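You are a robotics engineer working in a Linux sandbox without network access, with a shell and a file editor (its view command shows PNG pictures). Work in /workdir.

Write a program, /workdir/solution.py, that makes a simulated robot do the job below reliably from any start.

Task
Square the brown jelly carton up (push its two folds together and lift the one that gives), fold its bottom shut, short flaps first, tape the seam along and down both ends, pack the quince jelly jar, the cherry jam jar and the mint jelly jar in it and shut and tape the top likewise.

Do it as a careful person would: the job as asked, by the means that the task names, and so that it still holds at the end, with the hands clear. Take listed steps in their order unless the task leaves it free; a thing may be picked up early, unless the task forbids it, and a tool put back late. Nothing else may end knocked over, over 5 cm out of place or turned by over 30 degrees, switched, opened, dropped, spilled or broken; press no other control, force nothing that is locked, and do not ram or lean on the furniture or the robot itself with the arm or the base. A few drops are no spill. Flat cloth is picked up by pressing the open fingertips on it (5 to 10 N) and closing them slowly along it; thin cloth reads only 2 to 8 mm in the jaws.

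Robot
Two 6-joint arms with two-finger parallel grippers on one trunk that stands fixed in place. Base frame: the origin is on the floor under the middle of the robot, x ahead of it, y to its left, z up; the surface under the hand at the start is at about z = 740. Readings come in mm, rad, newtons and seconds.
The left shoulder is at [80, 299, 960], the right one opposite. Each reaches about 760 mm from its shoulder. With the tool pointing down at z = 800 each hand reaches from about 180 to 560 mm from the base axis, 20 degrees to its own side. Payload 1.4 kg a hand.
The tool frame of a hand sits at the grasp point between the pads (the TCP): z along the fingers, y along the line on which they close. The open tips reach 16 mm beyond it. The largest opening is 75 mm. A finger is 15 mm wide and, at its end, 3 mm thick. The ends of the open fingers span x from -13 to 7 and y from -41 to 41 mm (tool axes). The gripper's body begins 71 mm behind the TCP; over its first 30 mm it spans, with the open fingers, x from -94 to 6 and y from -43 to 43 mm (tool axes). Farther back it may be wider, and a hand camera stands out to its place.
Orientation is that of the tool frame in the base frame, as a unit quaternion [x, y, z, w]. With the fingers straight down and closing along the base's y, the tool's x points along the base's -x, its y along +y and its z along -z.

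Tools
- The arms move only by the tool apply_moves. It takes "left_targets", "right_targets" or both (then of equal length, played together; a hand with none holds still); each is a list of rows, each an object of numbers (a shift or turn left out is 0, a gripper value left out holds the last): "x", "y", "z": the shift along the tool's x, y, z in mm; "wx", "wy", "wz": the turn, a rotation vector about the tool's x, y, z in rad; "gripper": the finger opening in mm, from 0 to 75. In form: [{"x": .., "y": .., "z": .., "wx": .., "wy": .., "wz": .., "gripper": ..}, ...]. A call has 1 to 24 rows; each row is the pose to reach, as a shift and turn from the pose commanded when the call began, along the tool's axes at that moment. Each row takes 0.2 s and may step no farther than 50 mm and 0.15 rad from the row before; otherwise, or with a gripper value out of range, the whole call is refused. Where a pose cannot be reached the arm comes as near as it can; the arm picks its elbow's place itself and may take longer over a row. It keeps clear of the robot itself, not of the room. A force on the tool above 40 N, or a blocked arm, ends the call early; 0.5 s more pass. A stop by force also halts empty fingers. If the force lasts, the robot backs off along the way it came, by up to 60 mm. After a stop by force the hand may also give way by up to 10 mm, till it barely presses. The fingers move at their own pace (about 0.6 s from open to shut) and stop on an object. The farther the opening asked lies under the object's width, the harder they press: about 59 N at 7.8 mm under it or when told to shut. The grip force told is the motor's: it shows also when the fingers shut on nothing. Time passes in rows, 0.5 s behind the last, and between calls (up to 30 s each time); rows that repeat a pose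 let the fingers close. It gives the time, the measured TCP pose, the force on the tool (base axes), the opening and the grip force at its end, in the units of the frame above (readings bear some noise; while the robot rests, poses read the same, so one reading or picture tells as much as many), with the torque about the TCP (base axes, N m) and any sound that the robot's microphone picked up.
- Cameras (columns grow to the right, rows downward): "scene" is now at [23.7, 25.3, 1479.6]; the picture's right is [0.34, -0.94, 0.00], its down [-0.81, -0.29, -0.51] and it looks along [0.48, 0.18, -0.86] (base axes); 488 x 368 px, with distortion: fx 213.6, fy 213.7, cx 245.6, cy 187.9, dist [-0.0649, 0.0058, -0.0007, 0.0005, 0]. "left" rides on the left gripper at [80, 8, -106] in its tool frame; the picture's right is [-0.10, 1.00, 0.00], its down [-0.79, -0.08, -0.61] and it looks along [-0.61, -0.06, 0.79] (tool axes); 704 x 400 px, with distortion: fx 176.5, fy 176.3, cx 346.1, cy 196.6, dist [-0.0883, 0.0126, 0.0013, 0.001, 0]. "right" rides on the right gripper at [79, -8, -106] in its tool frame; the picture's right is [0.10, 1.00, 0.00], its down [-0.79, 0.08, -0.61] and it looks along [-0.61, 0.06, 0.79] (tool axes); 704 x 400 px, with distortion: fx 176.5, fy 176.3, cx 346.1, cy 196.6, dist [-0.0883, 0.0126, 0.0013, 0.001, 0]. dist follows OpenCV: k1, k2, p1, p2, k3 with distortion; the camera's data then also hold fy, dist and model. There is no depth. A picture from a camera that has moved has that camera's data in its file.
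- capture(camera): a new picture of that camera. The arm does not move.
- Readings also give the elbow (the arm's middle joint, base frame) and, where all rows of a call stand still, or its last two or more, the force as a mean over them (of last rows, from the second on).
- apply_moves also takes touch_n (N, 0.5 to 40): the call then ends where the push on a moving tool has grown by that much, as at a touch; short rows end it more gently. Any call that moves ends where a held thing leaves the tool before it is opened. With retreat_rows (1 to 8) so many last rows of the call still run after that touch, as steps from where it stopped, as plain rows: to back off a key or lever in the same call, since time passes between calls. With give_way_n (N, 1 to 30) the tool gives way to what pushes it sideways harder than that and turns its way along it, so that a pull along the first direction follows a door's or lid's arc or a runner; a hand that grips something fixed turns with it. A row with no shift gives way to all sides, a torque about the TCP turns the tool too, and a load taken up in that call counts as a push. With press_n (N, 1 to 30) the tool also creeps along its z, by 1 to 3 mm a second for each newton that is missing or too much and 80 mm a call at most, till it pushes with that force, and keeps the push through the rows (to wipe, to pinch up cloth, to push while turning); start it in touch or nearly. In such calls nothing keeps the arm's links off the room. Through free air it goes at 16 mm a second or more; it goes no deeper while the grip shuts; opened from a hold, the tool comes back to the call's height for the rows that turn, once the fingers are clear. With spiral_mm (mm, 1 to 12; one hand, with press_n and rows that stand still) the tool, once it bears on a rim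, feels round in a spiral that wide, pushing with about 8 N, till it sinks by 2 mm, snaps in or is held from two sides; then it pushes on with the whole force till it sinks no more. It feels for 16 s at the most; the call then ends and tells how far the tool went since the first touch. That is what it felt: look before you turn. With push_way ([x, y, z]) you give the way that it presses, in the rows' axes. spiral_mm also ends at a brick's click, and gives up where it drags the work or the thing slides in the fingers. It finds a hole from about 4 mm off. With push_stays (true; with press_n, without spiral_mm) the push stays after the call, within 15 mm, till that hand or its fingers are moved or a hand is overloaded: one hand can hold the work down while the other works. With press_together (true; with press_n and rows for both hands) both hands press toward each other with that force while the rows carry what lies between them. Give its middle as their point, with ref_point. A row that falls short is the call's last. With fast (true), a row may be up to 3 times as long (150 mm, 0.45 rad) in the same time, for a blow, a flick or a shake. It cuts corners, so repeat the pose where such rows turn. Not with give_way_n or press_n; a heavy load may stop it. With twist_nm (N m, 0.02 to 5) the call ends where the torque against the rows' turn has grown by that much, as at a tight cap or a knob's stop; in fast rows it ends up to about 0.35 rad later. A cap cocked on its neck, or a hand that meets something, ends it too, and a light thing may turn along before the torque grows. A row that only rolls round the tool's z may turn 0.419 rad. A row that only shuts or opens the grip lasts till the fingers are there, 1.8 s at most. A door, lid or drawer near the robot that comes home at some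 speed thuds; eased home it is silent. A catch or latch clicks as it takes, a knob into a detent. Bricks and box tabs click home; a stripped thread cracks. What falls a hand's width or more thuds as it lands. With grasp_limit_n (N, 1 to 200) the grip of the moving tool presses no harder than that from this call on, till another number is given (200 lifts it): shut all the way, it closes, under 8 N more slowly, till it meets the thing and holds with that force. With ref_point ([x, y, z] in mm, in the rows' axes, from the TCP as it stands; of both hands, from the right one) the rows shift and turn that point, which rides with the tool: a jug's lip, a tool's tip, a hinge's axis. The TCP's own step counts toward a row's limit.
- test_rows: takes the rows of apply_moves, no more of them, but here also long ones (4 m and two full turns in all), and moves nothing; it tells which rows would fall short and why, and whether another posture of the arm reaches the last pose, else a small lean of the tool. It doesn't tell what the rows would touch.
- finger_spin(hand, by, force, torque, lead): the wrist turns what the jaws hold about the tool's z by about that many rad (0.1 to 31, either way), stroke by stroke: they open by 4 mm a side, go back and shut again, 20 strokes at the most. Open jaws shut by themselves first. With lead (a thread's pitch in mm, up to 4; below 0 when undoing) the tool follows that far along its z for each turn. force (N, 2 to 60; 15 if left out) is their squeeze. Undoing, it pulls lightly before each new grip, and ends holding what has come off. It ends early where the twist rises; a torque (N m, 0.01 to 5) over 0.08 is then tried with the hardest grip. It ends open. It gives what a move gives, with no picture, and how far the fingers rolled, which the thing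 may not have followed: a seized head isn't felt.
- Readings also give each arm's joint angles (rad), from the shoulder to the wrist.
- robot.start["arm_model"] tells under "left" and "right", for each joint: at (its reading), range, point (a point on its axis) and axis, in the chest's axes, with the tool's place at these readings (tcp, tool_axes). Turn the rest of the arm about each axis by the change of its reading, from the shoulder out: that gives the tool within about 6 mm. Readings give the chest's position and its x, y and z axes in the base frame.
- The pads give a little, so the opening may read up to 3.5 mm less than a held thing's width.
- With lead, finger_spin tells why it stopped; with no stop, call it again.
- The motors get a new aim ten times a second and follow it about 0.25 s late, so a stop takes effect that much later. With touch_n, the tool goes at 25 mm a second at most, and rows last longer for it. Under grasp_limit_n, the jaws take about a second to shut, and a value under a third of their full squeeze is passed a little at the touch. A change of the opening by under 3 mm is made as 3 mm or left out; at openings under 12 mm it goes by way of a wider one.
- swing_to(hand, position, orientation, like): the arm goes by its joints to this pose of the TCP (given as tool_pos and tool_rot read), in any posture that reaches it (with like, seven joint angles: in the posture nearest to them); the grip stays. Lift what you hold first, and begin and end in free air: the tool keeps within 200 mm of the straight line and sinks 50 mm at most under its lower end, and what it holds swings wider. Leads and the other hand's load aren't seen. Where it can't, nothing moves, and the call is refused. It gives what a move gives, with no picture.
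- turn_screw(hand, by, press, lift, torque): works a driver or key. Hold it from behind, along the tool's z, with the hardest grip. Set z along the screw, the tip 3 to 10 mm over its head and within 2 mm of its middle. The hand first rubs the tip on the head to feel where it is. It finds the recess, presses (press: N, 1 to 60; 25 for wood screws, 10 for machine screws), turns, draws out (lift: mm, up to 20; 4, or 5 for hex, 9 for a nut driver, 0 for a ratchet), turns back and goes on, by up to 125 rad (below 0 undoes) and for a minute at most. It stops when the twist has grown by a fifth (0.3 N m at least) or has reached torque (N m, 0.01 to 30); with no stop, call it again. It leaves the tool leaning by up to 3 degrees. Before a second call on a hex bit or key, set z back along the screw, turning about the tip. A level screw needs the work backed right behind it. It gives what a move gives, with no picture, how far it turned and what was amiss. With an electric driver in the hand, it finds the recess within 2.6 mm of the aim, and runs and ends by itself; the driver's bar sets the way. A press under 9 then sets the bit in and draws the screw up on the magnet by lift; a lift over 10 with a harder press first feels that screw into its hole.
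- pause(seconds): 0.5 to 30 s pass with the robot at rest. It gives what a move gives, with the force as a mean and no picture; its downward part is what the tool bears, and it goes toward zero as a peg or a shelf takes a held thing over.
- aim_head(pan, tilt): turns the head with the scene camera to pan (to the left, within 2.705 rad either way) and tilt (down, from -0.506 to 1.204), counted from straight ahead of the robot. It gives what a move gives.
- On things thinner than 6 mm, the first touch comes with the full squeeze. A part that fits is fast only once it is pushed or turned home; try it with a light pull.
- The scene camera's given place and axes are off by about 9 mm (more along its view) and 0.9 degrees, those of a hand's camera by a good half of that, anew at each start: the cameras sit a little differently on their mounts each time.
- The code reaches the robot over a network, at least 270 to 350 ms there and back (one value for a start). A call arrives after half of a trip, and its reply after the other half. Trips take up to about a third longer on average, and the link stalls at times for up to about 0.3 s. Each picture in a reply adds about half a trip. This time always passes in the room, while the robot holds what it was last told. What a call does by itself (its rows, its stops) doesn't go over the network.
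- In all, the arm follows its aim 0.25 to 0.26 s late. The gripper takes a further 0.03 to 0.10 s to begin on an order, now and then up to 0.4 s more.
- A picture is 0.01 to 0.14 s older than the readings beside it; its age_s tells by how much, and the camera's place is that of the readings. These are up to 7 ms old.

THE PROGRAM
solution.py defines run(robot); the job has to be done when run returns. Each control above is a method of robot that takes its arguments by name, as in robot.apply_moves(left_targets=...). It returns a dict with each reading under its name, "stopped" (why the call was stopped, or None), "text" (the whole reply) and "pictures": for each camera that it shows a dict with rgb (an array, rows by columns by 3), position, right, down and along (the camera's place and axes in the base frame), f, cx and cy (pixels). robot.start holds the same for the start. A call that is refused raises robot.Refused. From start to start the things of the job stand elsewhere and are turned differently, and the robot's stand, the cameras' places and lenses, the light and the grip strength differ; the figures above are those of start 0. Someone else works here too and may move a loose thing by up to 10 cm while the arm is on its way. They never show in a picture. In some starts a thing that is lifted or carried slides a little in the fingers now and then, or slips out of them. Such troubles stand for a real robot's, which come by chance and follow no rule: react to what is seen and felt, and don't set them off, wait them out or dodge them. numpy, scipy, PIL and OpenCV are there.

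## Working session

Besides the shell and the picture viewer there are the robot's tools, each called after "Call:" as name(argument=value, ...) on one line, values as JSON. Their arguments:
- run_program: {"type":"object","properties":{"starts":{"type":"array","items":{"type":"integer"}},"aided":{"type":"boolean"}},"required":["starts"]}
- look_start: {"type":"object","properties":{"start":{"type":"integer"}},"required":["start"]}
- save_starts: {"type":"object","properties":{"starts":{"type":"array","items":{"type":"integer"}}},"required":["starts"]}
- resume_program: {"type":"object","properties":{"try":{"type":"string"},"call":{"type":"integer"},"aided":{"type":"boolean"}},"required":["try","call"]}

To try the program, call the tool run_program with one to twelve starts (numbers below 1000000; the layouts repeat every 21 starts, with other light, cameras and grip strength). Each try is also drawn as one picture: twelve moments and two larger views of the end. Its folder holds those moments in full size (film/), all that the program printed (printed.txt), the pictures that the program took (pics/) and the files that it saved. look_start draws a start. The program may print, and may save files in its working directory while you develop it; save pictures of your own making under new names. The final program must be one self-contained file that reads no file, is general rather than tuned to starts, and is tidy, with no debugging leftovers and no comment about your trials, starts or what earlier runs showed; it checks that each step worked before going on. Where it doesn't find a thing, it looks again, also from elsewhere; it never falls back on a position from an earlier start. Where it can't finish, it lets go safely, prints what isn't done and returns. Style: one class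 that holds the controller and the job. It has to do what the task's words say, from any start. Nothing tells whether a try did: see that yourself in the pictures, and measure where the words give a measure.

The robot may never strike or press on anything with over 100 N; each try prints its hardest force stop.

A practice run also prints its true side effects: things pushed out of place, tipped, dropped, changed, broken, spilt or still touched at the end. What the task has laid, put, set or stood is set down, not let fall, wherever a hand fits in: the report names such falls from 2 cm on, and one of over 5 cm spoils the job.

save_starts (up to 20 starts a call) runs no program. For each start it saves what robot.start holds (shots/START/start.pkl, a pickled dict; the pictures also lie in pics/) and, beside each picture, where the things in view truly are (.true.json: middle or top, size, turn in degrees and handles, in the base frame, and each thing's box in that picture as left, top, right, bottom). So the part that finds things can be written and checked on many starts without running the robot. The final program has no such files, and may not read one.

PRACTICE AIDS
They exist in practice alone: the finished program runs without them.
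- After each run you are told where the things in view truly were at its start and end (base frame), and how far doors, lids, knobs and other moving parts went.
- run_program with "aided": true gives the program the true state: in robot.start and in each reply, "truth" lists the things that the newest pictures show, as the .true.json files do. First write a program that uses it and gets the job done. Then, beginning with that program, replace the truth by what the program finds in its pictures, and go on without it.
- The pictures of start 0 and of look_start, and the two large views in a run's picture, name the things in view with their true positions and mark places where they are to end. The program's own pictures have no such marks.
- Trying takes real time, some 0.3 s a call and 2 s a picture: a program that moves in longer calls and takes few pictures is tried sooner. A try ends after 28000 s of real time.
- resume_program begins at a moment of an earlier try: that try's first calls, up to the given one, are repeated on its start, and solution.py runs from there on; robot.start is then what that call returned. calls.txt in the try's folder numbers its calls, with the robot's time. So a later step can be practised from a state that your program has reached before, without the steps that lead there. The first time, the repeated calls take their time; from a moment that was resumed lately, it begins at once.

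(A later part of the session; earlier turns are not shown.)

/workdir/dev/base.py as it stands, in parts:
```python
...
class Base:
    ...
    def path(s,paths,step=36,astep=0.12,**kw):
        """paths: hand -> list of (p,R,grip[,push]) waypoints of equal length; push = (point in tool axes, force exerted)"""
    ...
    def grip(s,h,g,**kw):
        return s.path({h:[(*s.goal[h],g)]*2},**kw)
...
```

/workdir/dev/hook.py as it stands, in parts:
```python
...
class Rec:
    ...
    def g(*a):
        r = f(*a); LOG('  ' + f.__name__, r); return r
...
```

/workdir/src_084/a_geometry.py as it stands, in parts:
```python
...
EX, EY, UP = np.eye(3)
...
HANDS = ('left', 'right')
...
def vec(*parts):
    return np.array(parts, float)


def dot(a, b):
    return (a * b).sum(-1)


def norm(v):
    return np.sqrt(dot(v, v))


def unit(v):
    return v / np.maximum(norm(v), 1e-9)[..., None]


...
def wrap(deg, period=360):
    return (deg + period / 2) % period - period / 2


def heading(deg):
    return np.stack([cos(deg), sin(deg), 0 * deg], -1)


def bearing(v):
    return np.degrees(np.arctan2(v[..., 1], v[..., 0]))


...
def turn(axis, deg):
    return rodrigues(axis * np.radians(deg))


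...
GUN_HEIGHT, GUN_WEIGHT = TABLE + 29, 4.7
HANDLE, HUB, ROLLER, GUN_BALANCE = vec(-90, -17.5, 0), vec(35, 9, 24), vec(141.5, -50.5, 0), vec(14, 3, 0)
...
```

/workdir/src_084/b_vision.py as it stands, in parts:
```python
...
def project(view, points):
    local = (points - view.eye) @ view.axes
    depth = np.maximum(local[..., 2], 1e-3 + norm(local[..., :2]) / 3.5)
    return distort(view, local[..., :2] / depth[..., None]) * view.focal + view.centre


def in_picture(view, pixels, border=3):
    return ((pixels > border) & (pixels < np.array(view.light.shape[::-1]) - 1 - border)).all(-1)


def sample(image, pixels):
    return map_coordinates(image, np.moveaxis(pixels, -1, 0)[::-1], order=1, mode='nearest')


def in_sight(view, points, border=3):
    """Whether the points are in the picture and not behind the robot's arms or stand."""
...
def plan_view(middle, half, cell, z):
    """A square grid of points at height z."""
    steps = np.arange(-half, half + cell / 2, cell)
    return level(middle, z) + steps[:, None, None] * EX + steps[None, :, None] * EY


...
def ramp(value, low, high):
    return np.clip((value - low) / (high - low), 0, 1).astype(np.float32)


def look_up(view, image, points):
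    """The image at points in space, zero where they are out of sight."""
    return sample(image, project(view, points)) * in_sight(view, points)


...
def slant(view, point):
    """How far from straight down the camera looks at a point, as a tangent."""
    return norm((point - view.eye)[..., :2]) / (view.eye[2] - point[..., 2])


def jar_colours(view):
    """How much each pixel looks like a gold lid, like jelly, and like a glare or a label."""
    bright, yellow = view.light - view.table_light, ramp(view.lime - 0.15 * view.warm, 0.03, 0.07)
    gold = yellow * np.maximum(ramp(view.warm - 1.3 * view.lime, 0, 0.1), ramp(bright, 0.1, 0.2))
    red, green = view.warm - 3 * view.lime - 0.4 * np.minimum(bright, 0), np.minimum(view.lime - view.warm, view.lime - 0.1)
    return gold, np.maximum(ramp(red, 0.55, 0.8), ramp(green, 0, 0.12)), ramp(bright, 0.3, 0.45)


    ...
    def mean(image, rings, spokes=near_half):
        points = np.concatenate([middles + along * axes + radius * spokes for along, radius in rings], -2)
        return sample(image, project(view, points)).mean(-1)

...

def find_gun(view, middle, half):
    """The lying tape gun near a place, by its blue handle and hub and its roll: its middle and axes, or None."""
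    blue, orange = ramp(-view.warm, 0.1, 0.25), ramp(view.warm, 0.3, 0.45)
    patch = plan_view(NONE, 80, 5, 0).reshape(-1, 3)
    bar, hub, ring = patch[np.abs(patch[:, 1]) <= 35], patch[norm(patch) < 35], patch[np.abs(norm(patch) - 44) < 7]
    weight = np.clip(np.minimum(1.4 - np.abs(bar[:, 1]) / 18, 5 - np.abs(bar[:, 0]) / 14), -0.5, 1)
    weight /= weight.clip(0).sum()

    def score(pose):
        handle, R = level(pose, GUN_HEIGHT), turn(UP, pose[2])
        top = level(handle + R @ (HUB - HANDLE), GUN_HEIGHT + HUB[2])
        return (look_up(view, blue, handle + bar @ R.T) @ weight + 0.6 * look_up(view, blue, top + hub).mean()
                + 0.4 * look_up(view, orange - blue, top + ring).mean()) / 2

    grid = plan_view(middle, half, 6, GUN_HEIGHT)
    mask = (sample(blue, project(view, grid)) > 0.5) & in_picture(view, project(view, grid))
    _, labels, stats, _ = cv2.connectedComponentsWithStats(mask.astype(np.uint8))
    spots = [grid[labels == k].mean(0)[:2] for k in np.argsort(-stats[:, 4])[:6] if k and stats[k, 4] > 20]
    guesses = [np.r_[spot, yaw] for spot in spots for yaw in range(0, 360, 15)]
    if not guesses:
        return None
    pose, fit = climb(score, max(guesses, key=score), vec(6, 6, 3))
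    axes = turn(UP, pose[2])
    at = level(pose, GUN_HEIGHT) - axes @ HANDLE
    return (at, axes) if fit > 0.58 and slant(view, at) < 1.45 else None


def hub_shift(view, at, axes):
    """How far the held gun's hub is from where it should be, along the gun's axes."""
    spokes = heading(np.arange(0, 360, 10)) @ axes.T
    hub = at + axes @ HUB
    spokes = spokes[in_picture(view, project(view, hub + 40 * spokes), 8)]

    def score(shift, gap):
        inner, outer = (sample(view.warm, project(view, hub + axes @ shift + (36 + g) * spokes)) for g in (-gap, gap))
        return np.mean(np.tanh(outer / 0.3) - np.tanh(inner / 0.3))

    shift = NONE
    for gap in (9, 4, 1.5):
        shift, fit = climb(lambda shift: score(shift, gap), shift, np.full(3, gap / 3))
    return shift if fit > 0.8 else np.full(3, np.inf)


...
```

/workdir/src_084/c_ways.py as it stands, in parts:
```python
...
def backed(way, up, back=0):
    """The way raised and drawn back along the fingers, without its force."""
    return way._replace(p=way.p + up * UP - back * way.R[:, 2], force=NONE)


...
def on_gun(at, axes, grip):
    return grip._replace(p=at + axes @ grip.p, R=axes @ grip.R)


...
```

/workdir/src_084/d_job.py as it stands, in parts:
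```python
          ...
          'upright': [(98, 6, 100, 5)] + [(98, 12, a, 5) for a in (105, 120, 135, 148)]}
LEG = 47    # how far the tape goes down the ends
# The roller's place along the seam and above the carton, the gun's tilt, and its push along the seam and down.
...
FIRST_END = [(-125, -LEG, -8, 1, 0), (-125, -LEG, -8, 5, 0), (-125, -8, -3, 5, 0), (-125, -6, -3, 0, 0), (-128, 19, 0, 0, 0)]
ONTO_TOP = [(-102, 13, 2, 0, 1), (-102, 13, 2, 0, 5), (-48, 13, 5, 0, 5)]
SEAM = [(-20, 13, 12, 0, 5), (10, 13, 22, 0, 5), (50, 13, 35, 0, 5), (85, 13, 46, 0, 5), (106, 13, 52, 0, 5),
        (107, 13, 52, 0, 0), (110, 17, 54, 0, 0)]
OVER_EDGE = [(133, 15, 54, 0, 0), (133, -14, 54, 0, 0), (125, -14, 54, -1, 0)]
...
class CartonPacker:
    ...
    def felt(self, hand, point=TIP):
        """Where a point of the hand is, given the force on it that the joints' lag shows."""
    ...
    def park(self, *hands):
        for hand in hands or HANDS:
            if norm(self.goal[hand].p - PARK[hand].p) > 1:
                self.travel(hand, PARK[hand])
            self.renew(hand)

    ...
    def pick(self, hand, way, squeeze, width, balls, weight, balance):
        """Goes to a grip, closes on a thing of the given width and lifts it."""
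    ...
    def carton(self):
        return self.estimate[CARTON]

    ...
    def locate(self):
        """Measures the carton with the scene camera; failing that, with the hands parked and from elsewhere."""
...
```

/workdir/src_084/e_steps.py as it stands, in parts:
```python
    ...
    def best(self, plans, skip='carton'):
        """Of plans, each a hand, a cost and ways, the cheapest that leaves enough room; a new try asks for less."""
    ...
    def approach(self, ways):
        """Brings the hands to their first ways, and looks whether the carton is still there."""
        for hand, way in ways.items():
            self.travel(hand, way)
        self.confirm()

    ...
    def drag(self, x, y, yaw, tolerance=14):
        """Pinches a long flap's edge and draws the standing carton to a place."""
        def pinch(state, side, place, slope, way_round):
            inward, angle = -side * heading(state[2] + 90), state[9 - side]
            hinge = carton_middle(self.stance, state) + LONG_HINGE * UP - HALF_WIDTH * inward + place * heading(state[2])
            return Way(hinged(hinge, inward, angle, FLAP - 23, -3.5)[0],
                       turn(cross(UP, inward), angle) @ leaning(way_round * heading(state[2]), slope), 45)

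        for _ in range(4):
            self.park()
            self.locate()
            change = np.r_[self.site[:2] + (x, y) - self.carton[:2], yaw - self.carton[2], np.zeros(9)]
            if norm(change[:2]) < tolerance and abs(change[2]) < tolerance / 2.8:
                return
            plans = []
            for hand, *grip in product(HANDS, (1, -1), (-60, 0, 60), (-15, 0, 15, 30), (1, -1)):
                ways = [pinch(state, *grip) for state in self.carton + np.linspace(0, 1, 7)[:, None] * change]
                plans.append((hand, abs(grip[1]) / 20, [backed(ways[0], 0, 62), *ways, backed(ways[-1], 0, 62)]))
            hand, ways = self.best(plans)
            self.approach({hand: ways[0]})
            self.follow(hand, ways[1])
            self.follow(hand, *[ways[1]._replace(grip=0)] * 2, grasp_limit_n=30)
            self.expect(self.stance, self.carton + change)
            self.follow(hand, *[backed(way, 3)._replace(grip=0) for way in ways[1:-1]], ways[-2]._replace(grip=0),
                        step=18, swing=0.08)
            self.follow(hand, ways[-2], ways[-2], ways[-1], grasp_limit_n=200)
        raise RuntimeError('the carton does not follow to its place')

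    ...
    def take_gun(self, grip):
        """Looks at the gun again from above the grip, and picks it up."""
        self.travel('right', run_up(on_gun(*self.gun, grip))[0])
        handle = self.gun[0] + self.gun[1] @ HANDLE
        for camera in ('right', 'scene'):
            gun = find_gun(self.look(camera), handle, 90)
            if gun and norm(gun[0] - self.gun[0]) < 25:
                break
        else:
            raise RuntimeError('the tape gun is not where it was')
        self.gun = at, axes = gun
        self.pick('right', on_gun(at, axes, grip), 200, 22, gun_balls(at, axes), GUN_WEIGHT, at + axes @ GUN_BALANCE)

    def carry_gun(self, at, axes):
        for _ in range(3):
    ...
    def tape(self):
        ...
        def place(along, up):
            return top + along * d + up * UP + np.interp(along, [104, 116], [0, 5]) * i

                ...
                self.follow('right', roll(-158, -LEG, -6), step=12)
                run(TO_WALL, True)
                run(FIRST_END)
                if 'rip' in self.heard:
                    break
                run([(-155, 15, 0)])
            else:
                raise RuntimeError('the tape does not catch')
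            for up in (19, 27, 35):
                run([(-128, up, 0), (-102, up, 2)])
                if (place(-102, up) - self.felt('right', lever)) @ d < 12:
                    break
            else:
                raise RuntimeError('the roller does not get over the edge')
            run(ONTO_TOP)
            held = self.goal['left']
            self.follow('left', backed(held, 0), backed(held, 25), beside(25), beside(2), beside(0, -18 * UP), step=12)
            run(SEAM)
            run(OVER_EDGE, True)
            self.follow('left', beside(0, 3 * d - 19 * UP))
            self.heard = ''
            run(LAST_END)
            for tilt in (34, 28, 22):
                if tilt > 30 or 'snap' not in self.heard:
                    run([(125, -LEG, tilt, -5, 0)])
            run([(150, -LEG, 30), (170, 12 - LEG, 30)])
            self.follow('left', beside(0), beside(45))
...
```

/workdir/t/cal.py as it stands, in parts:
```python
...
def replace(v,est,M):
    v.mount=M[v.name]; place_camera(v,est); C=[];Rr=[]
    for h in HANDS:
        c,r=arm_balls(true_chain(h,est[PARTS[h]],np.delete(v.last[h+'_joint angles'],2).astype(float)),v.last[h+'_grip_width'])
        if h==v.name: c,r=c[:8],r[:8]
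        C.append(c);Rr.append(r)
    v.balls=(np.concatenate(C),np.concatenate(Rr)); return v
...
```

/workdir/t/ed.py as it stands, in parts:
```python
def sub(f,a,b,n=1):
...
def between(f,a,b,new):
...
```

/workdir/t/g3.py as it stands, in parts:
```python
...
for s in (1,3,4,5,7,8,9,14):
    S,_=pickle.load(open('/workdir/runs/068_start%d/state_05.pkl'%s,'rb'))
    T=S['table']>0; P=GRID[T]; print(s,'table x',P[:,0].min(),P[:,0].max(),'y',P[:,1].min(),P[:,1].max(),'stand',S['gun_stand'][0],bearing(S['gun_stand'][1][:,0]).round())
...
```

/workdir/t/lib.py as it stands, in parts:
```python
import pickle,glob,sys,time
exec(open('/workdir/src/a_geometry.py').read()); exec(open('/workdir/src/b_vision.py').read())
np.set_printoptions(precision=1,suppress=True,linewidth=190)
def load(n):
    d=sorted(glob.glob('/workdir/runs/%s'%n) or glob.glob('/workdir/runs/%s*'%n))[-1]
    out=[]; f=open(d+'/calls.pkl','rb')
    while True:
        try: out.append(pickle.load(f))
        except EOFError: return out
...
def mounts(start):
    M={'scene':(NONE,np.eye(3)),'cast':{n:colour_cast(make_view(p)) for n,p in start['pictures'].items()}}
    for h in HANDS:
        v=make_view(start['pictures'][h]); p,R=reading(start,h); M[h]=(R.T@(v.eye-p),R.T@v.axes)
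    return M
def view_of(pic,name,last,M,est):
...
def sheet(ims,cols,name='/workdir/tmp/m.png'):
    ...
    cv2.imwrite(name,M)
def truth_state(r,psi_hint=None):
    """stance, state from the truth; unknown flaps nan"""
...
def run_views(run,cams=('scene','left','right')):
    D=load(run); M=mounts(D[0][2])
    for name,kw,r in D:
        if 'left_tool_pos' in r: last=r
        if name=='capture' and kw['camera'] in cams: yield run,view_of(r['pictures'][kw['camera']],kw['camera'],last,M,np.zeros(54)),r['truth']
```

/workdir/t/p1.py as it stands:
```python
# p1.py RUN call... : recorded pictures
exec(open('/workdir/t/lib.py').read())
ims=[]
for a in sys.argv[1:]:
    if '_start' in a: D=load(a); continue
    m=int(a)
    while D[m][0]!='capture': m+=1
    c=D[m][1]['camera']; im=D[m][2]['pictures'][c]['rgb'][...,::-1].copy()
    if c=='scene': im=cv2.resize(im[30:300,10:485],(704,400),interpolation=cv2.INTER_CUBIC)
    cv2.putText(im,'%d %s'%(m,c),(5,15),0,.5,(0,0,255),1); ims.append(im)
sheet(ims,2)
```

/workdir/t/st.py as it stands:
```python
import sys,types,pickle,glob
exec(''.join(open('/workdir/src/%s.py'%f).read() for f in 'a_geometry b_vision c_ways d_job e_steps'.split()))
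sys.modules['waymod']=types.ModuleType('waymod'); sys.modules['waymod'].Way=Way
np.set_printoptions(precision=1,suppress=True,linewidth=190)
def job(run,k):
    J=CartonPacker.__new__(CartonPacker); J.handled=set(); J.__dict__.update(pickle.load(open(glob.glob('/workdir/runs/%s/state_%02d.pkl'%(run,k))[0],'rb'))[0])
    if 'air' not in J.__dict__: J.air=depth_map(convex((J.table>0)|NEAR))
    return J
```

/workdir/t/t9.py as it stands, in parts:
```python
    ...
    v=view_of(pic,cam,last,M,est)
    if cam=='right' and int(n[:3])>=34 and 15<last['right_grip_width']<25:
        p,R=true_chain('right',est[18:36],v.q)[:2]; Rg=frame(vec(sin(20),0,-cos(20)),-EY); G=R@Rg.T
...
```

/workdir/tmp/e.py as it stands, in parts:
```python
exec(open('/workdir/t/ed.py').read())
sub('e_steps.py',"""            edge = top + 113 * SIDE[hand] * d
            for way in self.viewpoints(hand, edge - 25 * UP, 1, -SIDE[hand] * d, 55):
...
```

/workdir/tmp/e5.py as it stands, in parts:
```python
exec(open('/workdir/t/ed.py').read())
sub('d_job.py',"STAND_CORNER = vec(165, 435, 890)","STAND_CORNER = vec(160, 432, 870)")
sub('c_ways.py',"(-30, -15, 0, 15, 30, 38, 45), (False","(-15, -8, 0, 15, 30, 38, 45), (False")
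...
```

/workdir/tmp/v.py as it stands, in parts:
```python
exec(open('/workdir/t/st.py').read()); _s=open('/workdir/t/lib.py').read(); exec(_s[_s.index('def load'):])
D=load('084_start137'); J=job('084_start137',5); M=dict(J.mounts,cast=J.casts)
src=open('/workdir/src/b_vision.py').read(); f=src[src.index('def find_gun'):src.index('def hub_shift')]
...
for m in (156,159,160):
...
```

```bash
cd /workdir; grep -n "def look_up" -A8 src/b_vision.py; grep -n "def ramp" -A4 src/b_vision.py; cat >> tmp/v.py <<'E'
    at,A=vec(307,-519,769),turn(UP,-35); top=at+A@HUB
    im=cv2.resize(v.rgb[...,::-1].copy(),None,fx=3,fy=3,interpolation=cv2.INTER_CUBIC)
    for r in (0,20,35,44,52):
        P=top+r*heading(np.arange(0,360,30)); px=project(v,P)
        print(r,sample(v.warm,px).round(2).tolist())
        for p in px: cv2.circle(im,tuple(np.round((p+.5)*3-.5).astype(int)),2,(0,255,0),-1)
    c=project(v,top)*3; IMS=globals().get('IMS',[]); IMS.append(im[max(0,int(c[1])-200):int(c[1])+200,max(0,int(c[0])-200):int(c[0])+200])
sheet(IMS,3)
E
python3 tmp/v.py
```

```text
200:def look_up(view, image, points):
201-    """The image at points in space, zero where they are out of sight."""
202-    return sample(image, project(view, points)) * in_sight(view, points)
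203-
204-
205-def edge_strength(view, inside, outside):
206-    pixels = project(view, np.stack([inside, outside], -2))
207-    return np.mean(sum(np.diff(sample(image, pixels)) ** 2 for image in (view.light, view.warm, view.lime)) ** 0.4)
208-
196:def ramp(value, low, high):
197-    return np.clip((value - low) / (high - low), 0, 1).astype(np.float32)
198-
199-
200-def look_up(view, image, points):
fit 0.6014264322551923 slant 0.8179438146750767 [ 307.2 -518.6  769. ] 325.5
0.69 0.86 0.00 warm hub -0.26
156 scene True
0 [-0.25999999046325684, -0.25999999046325684, -0.25999999046325684, -0.25999999046325684, -0.25999999046325684, -0.25999999046325684, -0.25999999046325684, -0.25999999046325684, -0.25999999046325684, -0.25999999046325684, -0.25999999046325684, -0.25999999046325684]
20 [-0.25, -0.25999999046325684, -0.25999999046325684, -0.27000001072883606, -0.2800000011920929, -0.2800000011920929, -0.2800000011920929, -0.27000001072883606, -0.27000001072883606, -0.25999999046325684, -0.25, -0.25]
35 [0.05000000074505806, -0.0, -0.07000000029802322, -0.12999999523162842, -0.12999999523162842, -0.14000000059604645, -0.15000000596046448, -0.07999999821186066, 0.029999999329447746, 0.05999999865889549, 0.07000000029802322, 0.07000000029802322]
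44 [0.2199999988079071, 0.25, 0.27000001072883606, 0.25, 0.23000000417232513, 0.23999999463558197, 0.25999999046325684, 0.2800000011920929, 0.25999999046325684, 0.23000000417232513, 0.2199999988079071, 0.20000000298023224]
52 [0.15000000596046448, 0.17000000178813934, 0.27000001072883606, 0.3199999928474426, 0.3199999928474426, 0.3100000023841858, 0.30000001192092896, 0.20999999344348907, 0.17000000178813934, 0.17000000178813934, 0.4300000071525574, 0.20999999344348907]
fit 0.4268020872200299 slant 0.6013659353017989 [ 302.9 -511.3  769. ] 326.625
0.71 0.12 0.19 warm hub -0.33
159 right False
0 [-0.3400000035762787, -0.3400000035762787, -0.3400000035762787, -0.3400000035762787, -0.3400000035762787, -0.3400000035762787, -0.3400000035762787, -0.3400000035762787, -0.3400000035762787, -0.3400000035762787, -0.3400000035762787, -0.3400000035762787]
20 [-0.3199999928474426, -0.3199999928474426, -0.3100000023841858, -0.3400000035762787, -0.3799999952316284, -0.4000000059604645, -0.3700000047683716, -0.33000001311302185, -0.3100000023841858, -0.3100000023841858, -0.30000001192092896, -0.30000001192092896]
35 [-0.28999999165534973, -0.33000001311302185, -0.4000000059604645, -0.41999998688697815, -0.4099999964237213, -0.3400000035762787, -0.2199999988079071, -0.07999999821186066, -0.05999999865889549, -0.10000000149011612, -0.15000000596046448, -0.20999999344348907]
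44 [0.3400000035762787, 0.30000001192092896, 0.11999999731779099, 0.3700000047683716, 0.5899999737739563, 0.5899999737739563, 0.5, 0.3499999940395355, 0.25999999046325684, 0.23000000417232513, 0.27000001072883606, 0.3700000047683716]
52 [0.3499999940395355, 0.28999999165534973, 0.05999999865889549, 0.07999999821186066, 0.6299999952316284, 0.5799999833106995, 0.46000000834465027, 0.3400000035762787, 0.1899999976158142, 0.17000000178813934, 0.25, 0.3400000035762787]
fit 0.5349217192390306 slant 0.8176934026759416 [ 317.  -512.9  769. ] 331.5
0.70 0.57 0.06 warm hub -0.23
160 scene False
0 [-0.25999999046325684, -0.25999999046325684, -0.25999999046325684, -0.25999999046325684, -0.25999999046325684, -0.25999999046325684, -0.25999999046325684, -0.25999999046325684, -0.25999999046325684, -0.25999999046325684, -0.25999999046325684, -0.25999999046325684]
20 [-0.23999999463558197, -0.23999999463558197, -0.25, -0.25999999046325684, -0.2800000011920929, -0.2800000011920929, -0.25999999046325684, -0.2199999988079071, -0.17000000178813934, -0.2199999988079071, -0.23999999463558197, -0.23000000417232513]
35 [0.03999999910593033, -0.009999999776482582, -0.07000000029802322, -0.11999999731779099, -0.12999999523162842, -0.14000000059604645, -0.10000000149011612, 0.07999999821186066, 0.07999999821186066, -0.009999999776482582, 0.009999999776482582, 0.05999999865889549]
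44 [0.20000000298023224, 0.23999999463558197, 0.25, 0.25, 0.23999999463558197, 0.23999999463558197, 0.15000000596046448, 0.23999999463558197, 0.25999999046325684, -0.0, 0.23999999463558197, 0.17000000178813934]
52 [0.14000000059604645, 0.1599999964237213, 0.25999999046325684, 0.3100000023841858, 0.33000001311302185, 0.3100000023841858, 0.27000001072883606, 0.1899999976158142, 0.10999999940395355, 0.0, 0.07000000029802322, 0.18000000715255737]
```

View /workdir/tmp/m.png

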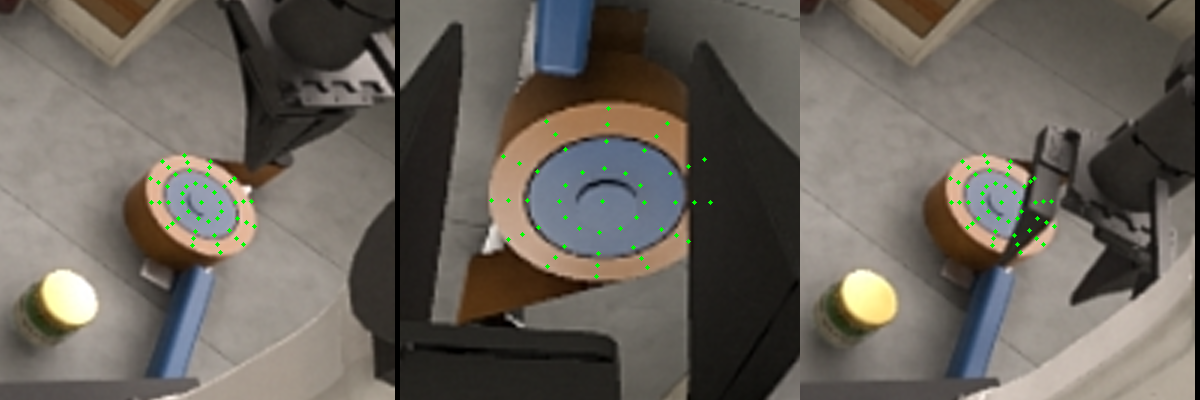

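```bash
cd /workdir; grep -n "def arm_balls" -A22 src/a_geometry.py; cat > tmp/v2.py <<'E'
exec(open('/workdir/t/st.py').read()); _s=open('/workdir/t/lib.py').read(); exec(_s[_s.index('def load'):])
D=load('084_start137'); J=job('084_start137',5); M=dict(J.mounts,cast=J.casts)
m=159; v=view_of(D[m][2]['pictures']['right'],'right',D[m-1][2],M,J.estimate)
at,A=vec(307,-519,769),turn(UP,-35); P=np.array([at+A@HUB,at+A@HANDLE,at+A@(HANDLE-50*EX)])
print(v.eye); c,r=v.balls
rays, offsets = unit(P - v.eye), c - v.eye
depth = rays @ offsets.T
hidden = (dot(offsets, offsets) - depth ** 2 < r ** 2) & (depth > 0)
print(hidden.astype(int)); print(in_sight(v,P)); print(np.c_[c,r][-8:])
E
python3 tmp/v2.py
```

```text
193:def arm_balls(links, opening, held=()):
194-    """Centres and radii of balls that cover the hand, what it holds and the arm."""
195-    p, R, points, _ = links
196-    gap = opening / 2
197-    local = [(-3, s * gap, 7, 10) for s in (1, -1)] + [(-13, s * gap, -16, 20) for s in (1, -1)]
198-    local += [(-28, s * gap * 0.6, -44, 34) for s in (1, -1)] + [(-12, s * (gap * 0.8 + 6), -62, 22) for s in (1, -1)]
199-    local += [(-44, 0, -88, 60), (-44, 0, -130, 45), (40, 0, -104, 16), (80, 0, -106, 24), *held]
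200-    local = np.array(local, float)
201-    joints = [(4, 4, 0, 50), (3, 3, 0, 55), (2, 3, 0.66, 50), (2, 3, 0.33, 55), (2, 2, 0, 65), (1, 2, 0.66, 50),
202-              (1, 2, 0.33, 50), (1, 1, 0, 60)]
203-    limbs = np.stack([(1 - k) * points[..., a, :] + k * points[..., b, :] for a, b, k, _ in joints], -2)
204-    centres = np.concatenate([p[..., None, :] + carried(R[..., None, :, :], local[:, :3]), limbs], -2)
205-    return centres, np.r_[local[:, 3], [joint[3] for joint in joints]]
206-
207-
208-# ---------------------------------------------------------------- the carton
209-
210-HALF_LENGTH, HALF_WIDTH = 111.5, 76.5       # to the walls' middles
211-LONG_HINGE, SHORT_HINGE, FLAP = 50.5, 46.75, 76.0
212-# Its own axes (along the long walls, toward the upper flaps, across) in each stance, and its middle's height.
213-STANCES = {'lying': (np.eye(3), None), 'stilted': (turn(EX, 90), TABLE + 126.3),
214-           'upright': (turn(EX, 90), TABLE + 52.2), 'on end': (turn(EY, 90), TABLE + 113)}
215-# Its state: x, y, heading, angle between the walls, four lower and four upper flaps (long, short, long, short).
[ 184.4 -462.6  981.9]
[[0 0 0 0 0 0 0 0 0 0 0 0 0 0 0 0 0 0 0 0 0 0 0 0 1 0 0 0]
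 [0 0 0 0 0 0 0 0 0 0 0 0 0 0 0 0 0 0 0 0 0 0 0 0 0 0 0 0]
 [0 0 0 0 0 0 0 0 0 0 0 0 0 0 0 0 0 0 0 0 0 0 0 0 0 0 0 0]]
[False  True  True]
[[ 260.9 -469.2  859.9   10. ]
 [ 227.2 -519.   859.7   10. ]
 [ 271.7 -476.5  881.3   20. ]
 [ 238.  -526.4  881.1   20. ]
 [ 280.5 -497.   906.9   34. ]
 [ 260.3 -526.9  906.8   34. ]
 [ 276.1 -479.6  927.    22. ]
 [ 242.4 -529.5  926.8   22. ]]
```

```bash
cd /workdir; cat > tmp/v3.py <<'E'
exec(open('/workdir/t/st.py').read()); _s=open('/workdir/t/lib.py').read(); exec(_s[_s.index('def load'):])
src=open('/workdir/src/b_vision.py').read(); f=src[src.index('def find_gun'):src.index('def hub_shift')]
f=f.replace("    return (at, axes) if fit > 0.58 and slant(view, at) < 1.45 else None","    return at,axes,fit")
exec(f.replace('def find_gun','def old_gun'))
def soft(view,image,points):
    px=project(view,points); return sample(image,px)*in_picture(view,px)*(0.7+0.3*in_sight(view,points))
exec(f.replace('def find_gun','def new_gun').replace('look_up','soft').replace('0.3, 0.45','0.15, 0.3'))
import os
rows=[]
for d in sorted(glob.glob('/workdir/runs/%s'%sys.argv[1])):
    run=os.path.basename(d)
    if not os.path.exists(d+'/state_05.pkl'): continue
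    D=load(run); last=None; J=job(run,7 if os.path.exists(d+'/state_07.pkl') else 5); M=dict(J.mounts,cast=J.casts); k=0
    for m,(n,kw,r) in enumerate(D):
        if n!='capture':
            if isinstance(r,dict) and 'left_tool_pos' in r: last=r
            continue
        if m<60: continue
        c=kw['camera']; g=[t for t in r.get('truth',[]) if 'gun' in t['name']]
        take=c=='right' and abs(last['right_grip_width']-60)<2
        k+=1
        if not take and k%9: continue
        if g and abs(g[0]['centre'][2]-769)>3: continue
        v=view_of(r['pictures'][c],c,last,M,J.estimate)
        out=[]
        for fn in (old_gun,new_gun):
            if take and g: res=fn(v,np.array(g[0]['centre'])+turn(UP,g[0]['yaw'])@HANDLE,90)
            else: res=fn(v,vec(550,-250),600)
            if res is None or slant(v,res[0])>1.45: out+=[0,np.nan,np.nan]
            else: out+=[res[2],norm(res[0]-g[0]['centre']) if g else 999,wrap(bearing(res[1][:,0])-g[0]['yaw']) if g else 999]
        rows.append((run,m,c,take,*out))
    del D
for name,sel in (('take',lambda r:r[3]),('other',lambda r:not r[3])):
    A=np.array([r[4:] for r in rows if sel(r)])
    for o in (0,3):
        good=(A[:,o+1]<30); print(name,'old' if o==0 else 'new',len(A),'good fits pct',np.percentile(A[good,o],[0,5,25,50]).round(2).tolist(),'n>0.58',int((A[good,o]>0.58).sum()),'err',np.percentile(A[good&(A[:,o]>.58),o+1],[50,95]),'yaw',np.percentile(np.abs(A[good&(A[:,o]>.58),o+2]),[50,95,100]),'bad max',np.sort(A[~good,o])[-4:].round(2).tolist())
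for r in rows:
    if (r[3] and r[7]<0.66) or (not r[8]<30 and r[7]>0.5): print(r[:4],np.round(r[4:],2).tolist())
E
(python3 tmp/v3.py '084_*' > tmp/o1.txt 2>&1 &  python3 tmp/v3.py '083_*' > tmp/o2.txt 2>&1; wait); cat tmp/o1.txt tmp/o2.txt | cut -c1-220
```

```text
take old 66 good fits pct [0.42, 0.43, 0.5, 0.81] n>0.58 25 err [ 9.1 17.9] yaw [0.6 1.7 2. ] bad max [0.0, 0.0, 0.48, 0.68]
take new 66 good fits pct [0.52, 0.54, 0.68, 0.84] n>0.58 34 err [ 9.3 18. ] yaw [0.6 1.8 3.2] bad max [0.0, 0.0, 0.0, 0.7]
other old 127 good fits pct [0.32, 0.45, 0.74, 0.87] n>0.58 42 err [ 9.1 23.3] yaw [0.9 3.2 4. ] bad max [0.89, 0.94, 0.94, 0.94]
other new 127 good fits pct [0.26, 0.55, 0.75, 0.92] n>0.58 47 err [ 8.7 23.5] yaw [0.6 2.  2.5] bad max [0.95, 0.96, 0.96, 0.98]
('084_start117', 150, 'right', True) [0.0, nan, nan, 0.0, nan, nan]
('084_start117', 482, 'right', True) [0.0, nan, nan, 0.0, nan, nan]
('084_start118', 232, 'right', True) [0.0, nan, nan, 0.0, nan, nan]
('084_start118', 548, 'right', True) [0.0, nan, nan, 0.0, nan, nan]
('084_start118', 552, 'scene', False) [0.76, 999.0, 999.0, 0.84, 999.0, 999.0]
('084_start118', 664, 'right', True) [0.0, nan, nan, 0.0, nan, nan]
('084_start125', 134, 'right', True) [0.0, nan, nan, 0.0, nan, nan]
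('084_start125', 429, 'right', True) [0.0, nan, nan, 0.0, nan, nan]
('084_start125', 433, 'scene', False) [0.94, 999.0, 999.0, 0.96, 999.0, 999.0]
('084_start128', 126, 'scene', False) [0.87, 999.0, 999.0, 0.92, 999.0, 999.0]
('084_start128', 149, 'right', True) [0.0, nan, nan, 0.0, nan, nan]
('084_start128', 214, 'scene', False) [0.94, 999.0, 999.0, 0.96, 999.0, 999.0]
('084_start128', 549, 'right', True) [0.0, nan, nan, 0.0, nan, nan]
('084_start129', 165, 'right', True) [0.0, nan, nan, 0.0, nan, nan]
('084_start129', 182, 'right', True) [0.57, 10.0, 1.12, 0.62, 8.45, 0.0]
('084_start129', 449, 'right', True) [0.0, nan, nan, 0.0, nan, nan]
('084_start129', 476, 'scene', False) [0.42, 999.0, 999.0, 0.55, 999.0, 999.0]
('084_start129', 512, 'scene', False) [0.59, 999.0, 999.0, 0.6, 999.0, 999.0]
('084_start129', 521, 'right', True) [0.0, nan, nan, 0.0, nan, nan]
('084_start129', 650, 'right', True) [0.0, nan, nan, 0.0, nan, nan]
('084_start129', 667, 'right', True) [0.48, 186.42, -179.5, 0.55, 6.14, -0.62]
('084_start130', 201, 'right', True) [0.0, nan, nan, 0.0, nan, nan]
('084_start130', 439, 'right', True) [0.0, nan, nan, 0.0, nan, nan]
('084_start130', 475, 'scene', False) [0.89, 999.0, 999.0, 0.95, 999.0, 999.0]
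('084_start130', 515, 'scene', False) [0.89, 999.0, 999.0, 0.95, 999.0, 999.0]
('084_start130', 600, 'right', True) [0.0, nan, nan, 0.0, nan, nan]
('084_start131', 152, 'right', True) [0.0, nan, nan, 0.0, nan, nan]
('084_start131', 207, 'right', False) [0.94, 999.0, 999.0, 0.98, 999.0, 999.0]
('084_start131', 440, 'right', True) [0.0, nan, nan, 0.0, nan, nan]
('084_start131', 462, 'scene', False) [0.83, 999.0, 999.0, 0.93, 999.0, 999.0]
('084_start131', 556, 'right', True) [0.0, nan, nan, 0.0, nan, nan]
('084_start132', 159, 'right', True) [0.0, nan, nan, 0.0, nan, nan]
('084_start132', 477, 'right', True) [0.0, nan, nan, 0.0, nan, nan]
('084_start132', 508, 'scene', False) [0.64, 999.0, 999.0, 0.66, 999.0, 999.0]
('084_start132', 594, 'right', True) [0.0, nan, nan, 0.0, nan, nan]
('084_start133', 155, 'right', True) [0.0, nan, nan, 0.0, nan, nan]
('084_start133', 208, 'right', False) [0.88, 999.0, 999.0, 0.89, 999.0, 999.0]
('084_start134', 114, 'right', True) [0.0, nan, nan, 0.0, nan, nan]
('084_start134', 455, 'right', True) [0.0, nan, nan, 0.0, nan, nan]
('084_start135', 186, 'right', True) [0.0, nan, nan, 0.0, nan, nan]
('084_start135', 203, 'right', True) [0.49, 11.99, -0.12, 0.52, 19.31, 3.62]
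('084_start135', 513, 'right', True) [0.0, nan, nan, 0.0, nan, nan]
('084_start135', 519, 'right', True) [0.48, 15.9, 0.62, 0.52, 18.73, 2.88]
('084_start135', 540, 'right', True) [0.0, nan, nan, 0.0, nan, nan]
('084_start135', 669, 'right', True) [0.6, 9.06, 1.0, 0.6, 9.06, 1.0]
('084_start135', 686, 'right', True) [0.68, 999.0, 999.0, 0.7, 999.0, 999.0]
take old 43 good fits pct [0.45, 0.74, 0.79, 0.82] n>0.58 20 err [ 8.9 16.7] yaw [0.6 2.4 2.5] bad max [0.0, 0.0, 0.0, 0.0]
take new 43 good fits pct [0.71, 0.8, 0.82, 0.85] n>0.58 21 err [ 8.6 15.3] yaw [0.5 1.2 2.4] bad max [0.0, 0.0, 0.0, 0.0]
other old 96 good fits pct [0.0, 0.29, 0.75, 0.81] n>0.58 44 err [ 7.8 21. ] yaw [1.5 3.2 3.5] bad max [0.78, 0.79, 0.83, 0.97]
other new 96 good fits pct [0.3, 0.45, 0.79, 0.9] n>0.58 46 err [ 7.4 22. ] yaw [0.8 2.4 3.5] bad max [0.88, 0.9, 0.91, 0.98]
('083_start100', 106, 'scene', False) [0.75, 999.0, 999.0, 0.87, 999.0, 999.0]
('083_start100', 139, 'right', True) [0.0, nan, nan, 0.0, nan, nan]
('083_start100', 260, 'scene', False) [0.47, 999.0, 999.0, 0.6, 999.0, 999.0]
('083_start100', 448, 'right', True) [0.0, nan, nan, 0.0, nan, nan]
('083_start100', 565, 'right', True) [0.0, nan, nan, 0.0, nan, nan]
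('083_start101', 140, 'right', True) [0.0, nan, nan, 0.0, nan, nan]
('083_start101', 405, 'scene', False) [0.78, 999.0, 999.0, 0.88, 999.0, 999.0]
('083_start101', 437, 'right', True) [0.0, nan, nan, 0.0, nan, nan]
('083_start101', 554, 'right', True) [0.0, nan, nan, 0.0, nan, nan]
('083_start102', 156, 'right', True) [0.0, nan, nan, 0.0, nan, nan]
('083_start102', 452, 'right', True) [0.0, nan, nan, 0.0, nan, nan]
('083_start102', 619, 'right', True) [0.0, nan, nan, 0.0, nan, nan]
('083_start103', 426, 'right', True) [0.0, nan, nan, 0.0, nan, nan]
('083_start103', 543, 'right', True) [0.0, nan, nan, 0.0, nan, nan]
('083_start104', 154, 'right', True) [0.0, nan, nan, 0.0, nan, nan]
('083_start104', 397, 'scene', False) [0.97, 999.0, 999.0, 0.98, 999.0, 999.0]
('083_start105', 169, 'right', True) [0.0, nan, nan, 0.0, nan, nan]
('083_start105', 451, 'right', True) [0.0, nan, nan, 0.0, nan, nan]
('083_start105', 567, 'right', True) [0.0, nan, nan, 0.0, nan, nan]
('083_start107', 124, 'scene', False) [0.83, 999.0, 999.0, 0.91, 999.0, 999.0]
('083_start107', 146, 'right', True) [0.0, nan, nan, 0.0, nan, nan]
('083_start97', 142, 'right', False) [0.78, 999.0, 999.0, 0.86, 999.0, 999.0]
('083_start97', 170, 'right', True) [0.0, nan, nan, 0.0, nan, nan]
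('083_start97', 432, 'scene', False) [0.79, 999.0, 999.0, 0.9, 999.0, 999.0]
('083_start98', 116, 'scene', False) [0.7, 999.0, 999.0, 0.87, 999.0, 999.0]
('083_start98', 155, 'right', True) [0.0, nan, nan, 0.0, nan, nan]
('083_start98', 439, 'right', True) [0.0, nan, nan, 0.0, nan, nan]
('083_start98', 555, 'right', True) [0.0, nan, nan, 0.0, nan, nan]
('083_start99', 138, 'right', True) [0.0, nan, nan, 0.0, nan, nan]
('083_start99', 269, 'scene', False) [0.66, 999.0, 999.0, 0.75, 999.0, 999.0]
('083_start99', 458, 'right', True) [0.0, nan, nan, 0.0, nan, nan]
('083_start99', 480, 'scene', False) [0.69, 999.0, 999.0, 0.77, 999.0, 999.0]
```

```bash
cd /workdir; grep -n "look_up" src/*.py | cut -c1-160; cat > tmp/e1.py <<'E'
exec(open('/workdir/t/ed.py').read())
sub('b_vision.py','''def look_up(view, image, points):
    """The image at points in space, zero where they are out of sight."""
    return sample(image, project(view, points)) * in_sight(view, points)
''','''def look_up(view, image, points, doubt=1):
    """The image at points in space; it counts for less where the robot may be in the way."""
    pixels = project(view, points)
    return sample(image, pixels) * in_picture(view, pixels) * (1 - doubt * ~in_sight(view, points))
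''')
sub('b_vision.py',"ramp(view.warm, 0.3, 0.45)\n    patch","ramp(view.warm, 0.15, 0.3)\n    patch")
between('b_vision.py',"        return (look_up(view, blue, handle + bar","    grid = plan_view(middle, half, 6, GUN_HEIGHT)","""        parts = [look_up(view, *part, 0.3) for part in ((blue, handle + bar @ R.T), (blue, top + hub), (orange - blue, top + ring))]
        return (parts[0] @ weight + 0.6 * parts[1].mean() + 0.4 * parts[2].mean()) / 2

""")
between('e_steps.py',"            if gun and norm(gun[0] - self.gun[0]) < 25:","        self.pick('right', on_gun(at, axes, grip)","""            if gun and norm(gun[0] - self.gun[0]) < 25:
                self.gun = gun
                break
        else:
            if self.tries < 2:      # later, the hand may just be hiding it
                raise RuntimeError('the tape gun is not where it was')
        at, axes = self.gun
""")
between('e_steps.py',"            for up in (19, 27, 35):","            held = self.goal['left']","""            for more in (0, 8, 16):
                run([(-128, 19 + more, 0), (more - 92, 19 + more, 2), *[(more - 92, 13, 2, 0, down) for down in (1, 5)], SEAM[0]])
                if (place(*SEAM[0][:2]) - self.felt('right', lever)) @ d < 22:
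                    break
                run([(-130, 0, 0)])
            else:
                raise RuntimeError('the roller does not get over the edge')
""")
sub('d_job.py',"ONTO_TOP = [(-102, 13, 2, 0, 1), (-102, 13, 2, 0, 5), (-48, 13, 5, 0, 5)]\n","")
sub('d_job.py',"SEAM = [(-20, 13, 12, 0, 5), (10, 13, 22, 0, 5), (50, 13, 35, 0, 5), (85, 13, 46, 0, 5), (106, 13, 52, 0, 5),\n        (107,","SEAM = [(-48, 13, 5, 0, 5), (-20, 13, 12, 0, 5), (10, 13, 22, 0, 5), (50, 13, 35, 0, 5), (85, 13, 46, 0, 5),\n        (106, 13, 52, 0, 5), (107,")
sub('e_steps.py',"            run(SEAM)\n","            run(SEAM[1:])\n")
between('e_steps.py',"        for _ in range(4):\n            self.park()\n            self.locate()\n            change = np.r_[self.site[:2] + (x, y)","            hand, ways = self.best(plans)\n            self.approach({hand: ways[0]})","""        for extra in (0, 0.4, 0.8, 1.2):
            self.park()
            self.locate()
            change = np.r_[self.site[:2] + (x, y) - self.carton[:2], yaw - self.carton[2], np.zeros(9)]
            if max(norm(change[:2]), 2.8 * abs(change[2])) < tolerance + self.tries:
                return
            stroke, plans = change + np.clip(extra * change, -FLAP_GIVE, FLAP_GIVE), []
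            sides = [side for side in (1, -1) if self.carton[9 - side] < 65]
            for hand, *grip in product(HANDS, sides, (-60, 0, 60), (-15, 0, 15, 30), (1, -1)):
                ways = [pinch(state, *grip) for state in self.carton + np.linspace(0, 1, 7)[:, None] * stroke]
                plans.append((hand, abs(grip[1]) / 20, [backed(ways[0], 0, 62), *ways, backed(ways[-1], 0, 62)]))
""")
sub('d_job.py',"LEG = 47 ","FLAP_GIVE = np.r_[15, 15, 4, np.zeros(9)]   # how much of a stroke a pinched flap may take up by bending\nLEG = 47 ")
E
python3 tmp/e1.py; sed -n '/def drag/,/def turn_upright/p' src/e_steps.py; sed -n '/^== 15/,$p' runs/084_start125/log.txt | head -3; python3 - <<'E'
exec(open('/workdir/t/lib.py').read())
D=load('084_start125')
for m in range(429,500):
    n,k,r=D[m]
    if n=='capture':
        s=truth_state(r,90); print(m,s[0],s[1][:4] if s[1] is not None else None)
E
```

```text
src/b_vision.py:200:def look_up(view, image, points):
src/b_vision.py:308:        return (look_up(view, blue, handle + bar @ R.T) @ weight + 0.6 * look_up(view, blue, top + hub).mean()
src/b_vision.py:309:                + 0.4 * look_up(view, orange - blue, top + ring).mean()) / 2
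    def drag(self, x, y, yaw, tolerance=14):
        """Pinches a long flap's edge and draws the standing carton to a place."""
        def pinch(state, side, place, slope, way_round):
            inward, angle = -side * heading(state[2] + 90), state[9 - side]
            hinge = carton_middle(self.stance, state) + LONG_HINGE * UP - HALF_WIDTH * inward + place * heading(state[2])
            return Way(hinged(hinge, inward, angle, FLAP - 23, -3.5)[0],
                       turn(cross(UP, inward), angle) @ leaning(way_round * heading(state[2]), slope), 45)

        for extra in (0, 0.4, 0.8, 1.2):
            self.park()
            self.locate()
            change = np.r_[self.site[:2] + (x, y) - self.carton[:2], yaw - self.carton[2], np.zeros(9)]
            if max(norm(change[:2]), 2.8 * abs(change[2])) < tolerance + self.tries:
                return
            stroke, plans = change + np.clip(extra * change, -FLAP_GIVE, FLAP_GIVE), []
            sides = [side for side in (1, -1) if self.carton[9 - side] < 65]
            for hand, *grip in product(HANDS, sides, (-60, 0, 60), (-15, 0, 15, 30), (1, -1)):
                ways = [pinch(state, *grip) for state in self.carton + np.linspace(0, 1, 7)[:, None] * stroke]
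                plans.append((hand, abs(grip[1]) / 20, [backed(ways[0], 0, 62), *ways, backed(ways[-1], 0, 62)]))
            hand, ways = self.best(plans)
            self.approach({hand: ways[0]})
            self.follow(hand, ways[1])
            self.follow(hand, *[ways[1]._replace(grip=0)] * 2, grasp_limit_n=30)
            self.expect(self.stance, self.carton + change)
            self.follow(hand, *[backed(way, 3)._replace(grip=0) for way in ways[1:-1]], ways[-2]._replace(grip=0),
                        step=18, swing=0.08)
            self.follow(hand, ways[-2], ways[-2], ways[-1], grasp_limit_n=200)
        raise RuntimeError('the carton does not follow to its place')

    def turn_upright(self):
== 15 fold the top's short flaps call 429 t=878 cpu=25
  #440 measure scene 0.94 upright [383.1  10.   93.4  87.2] | true [372.3   2.1 792.3] 93.0 open 87 tilt 0 ft=-1 rb=89 rt=1
TROUBLE #462 the carton does not follow to its place ['fold_short_flaps:1775', 'drag:1738']
429 upright [333.5  -1.1 177.9  87.4]
431 upright [333.2  -1.3 177.8  87.4]
433 upright [333.5  -1.1 177.9  87.4]
440 upright [372.3   2.1  93.   87.4]
442 upright [372.7   1.8  92.9  87.4]
448 upright [372.3   2.1  93.   87.4]
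450 upright [372.7   1.8  92.9  87.4]
456 upright [372.    1.9  92.7  87.4]
458 upright [372.4   1.7  92.8  87.4]
467 upright [372.    1.9  92.7  87.4]
469 upright [372.4   1.7  92.8  87.4]
475 upright [372.    1.9  92.7  87.4]
477 upright [372.4   1.7  92.8  87.4]
483 upright [371.6   1.8  92.5  87.4]
485 upright [372.2   1.5  92.5  87.4]
491 upright [372.    1.2  92.3  87.4]
493 upright [372.4   0.9  92.4  87.4]
```

```bash
cd /workdir; ls -d runs/*start10 runs/*start31 runs/*start52 runs/*start73 runs/*start94 runs/*start115 2>/dev/null; python3 - <<'E'
exec(open('/workdir/t/lib.py').read())
import json
for k in (10,514,535,556):
    for cam in ('scene','left','right'):
        for t in json.load(open('/workdir/shots/%d/pics/000_%s.true.json'%(k,cam)))['things']:
            if 'gun' in t['name']: print(k,cam,t)
D=load('083_start115')
for m,(n,k,r) in enumerate(D):
    g=[t for t in r.get('truth',[]) if 'gun' in t['name']]
    if g: print(m,g[0]); break
E
python3 t/p1.py 083_start115 58 
```

```text
runs/062_start10
runs/083_start115
35 {'name': 'blue tape gun', 'centre': [880.0, -118.0, 769.0], 'size': [307.0, 125.0, 58.0], 'yaw': 55.0, 'tilt': 0, 'foot_top_z': [740.0, 798.0], 'handles': [[841.0, -205.0, 769.0]]}
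```

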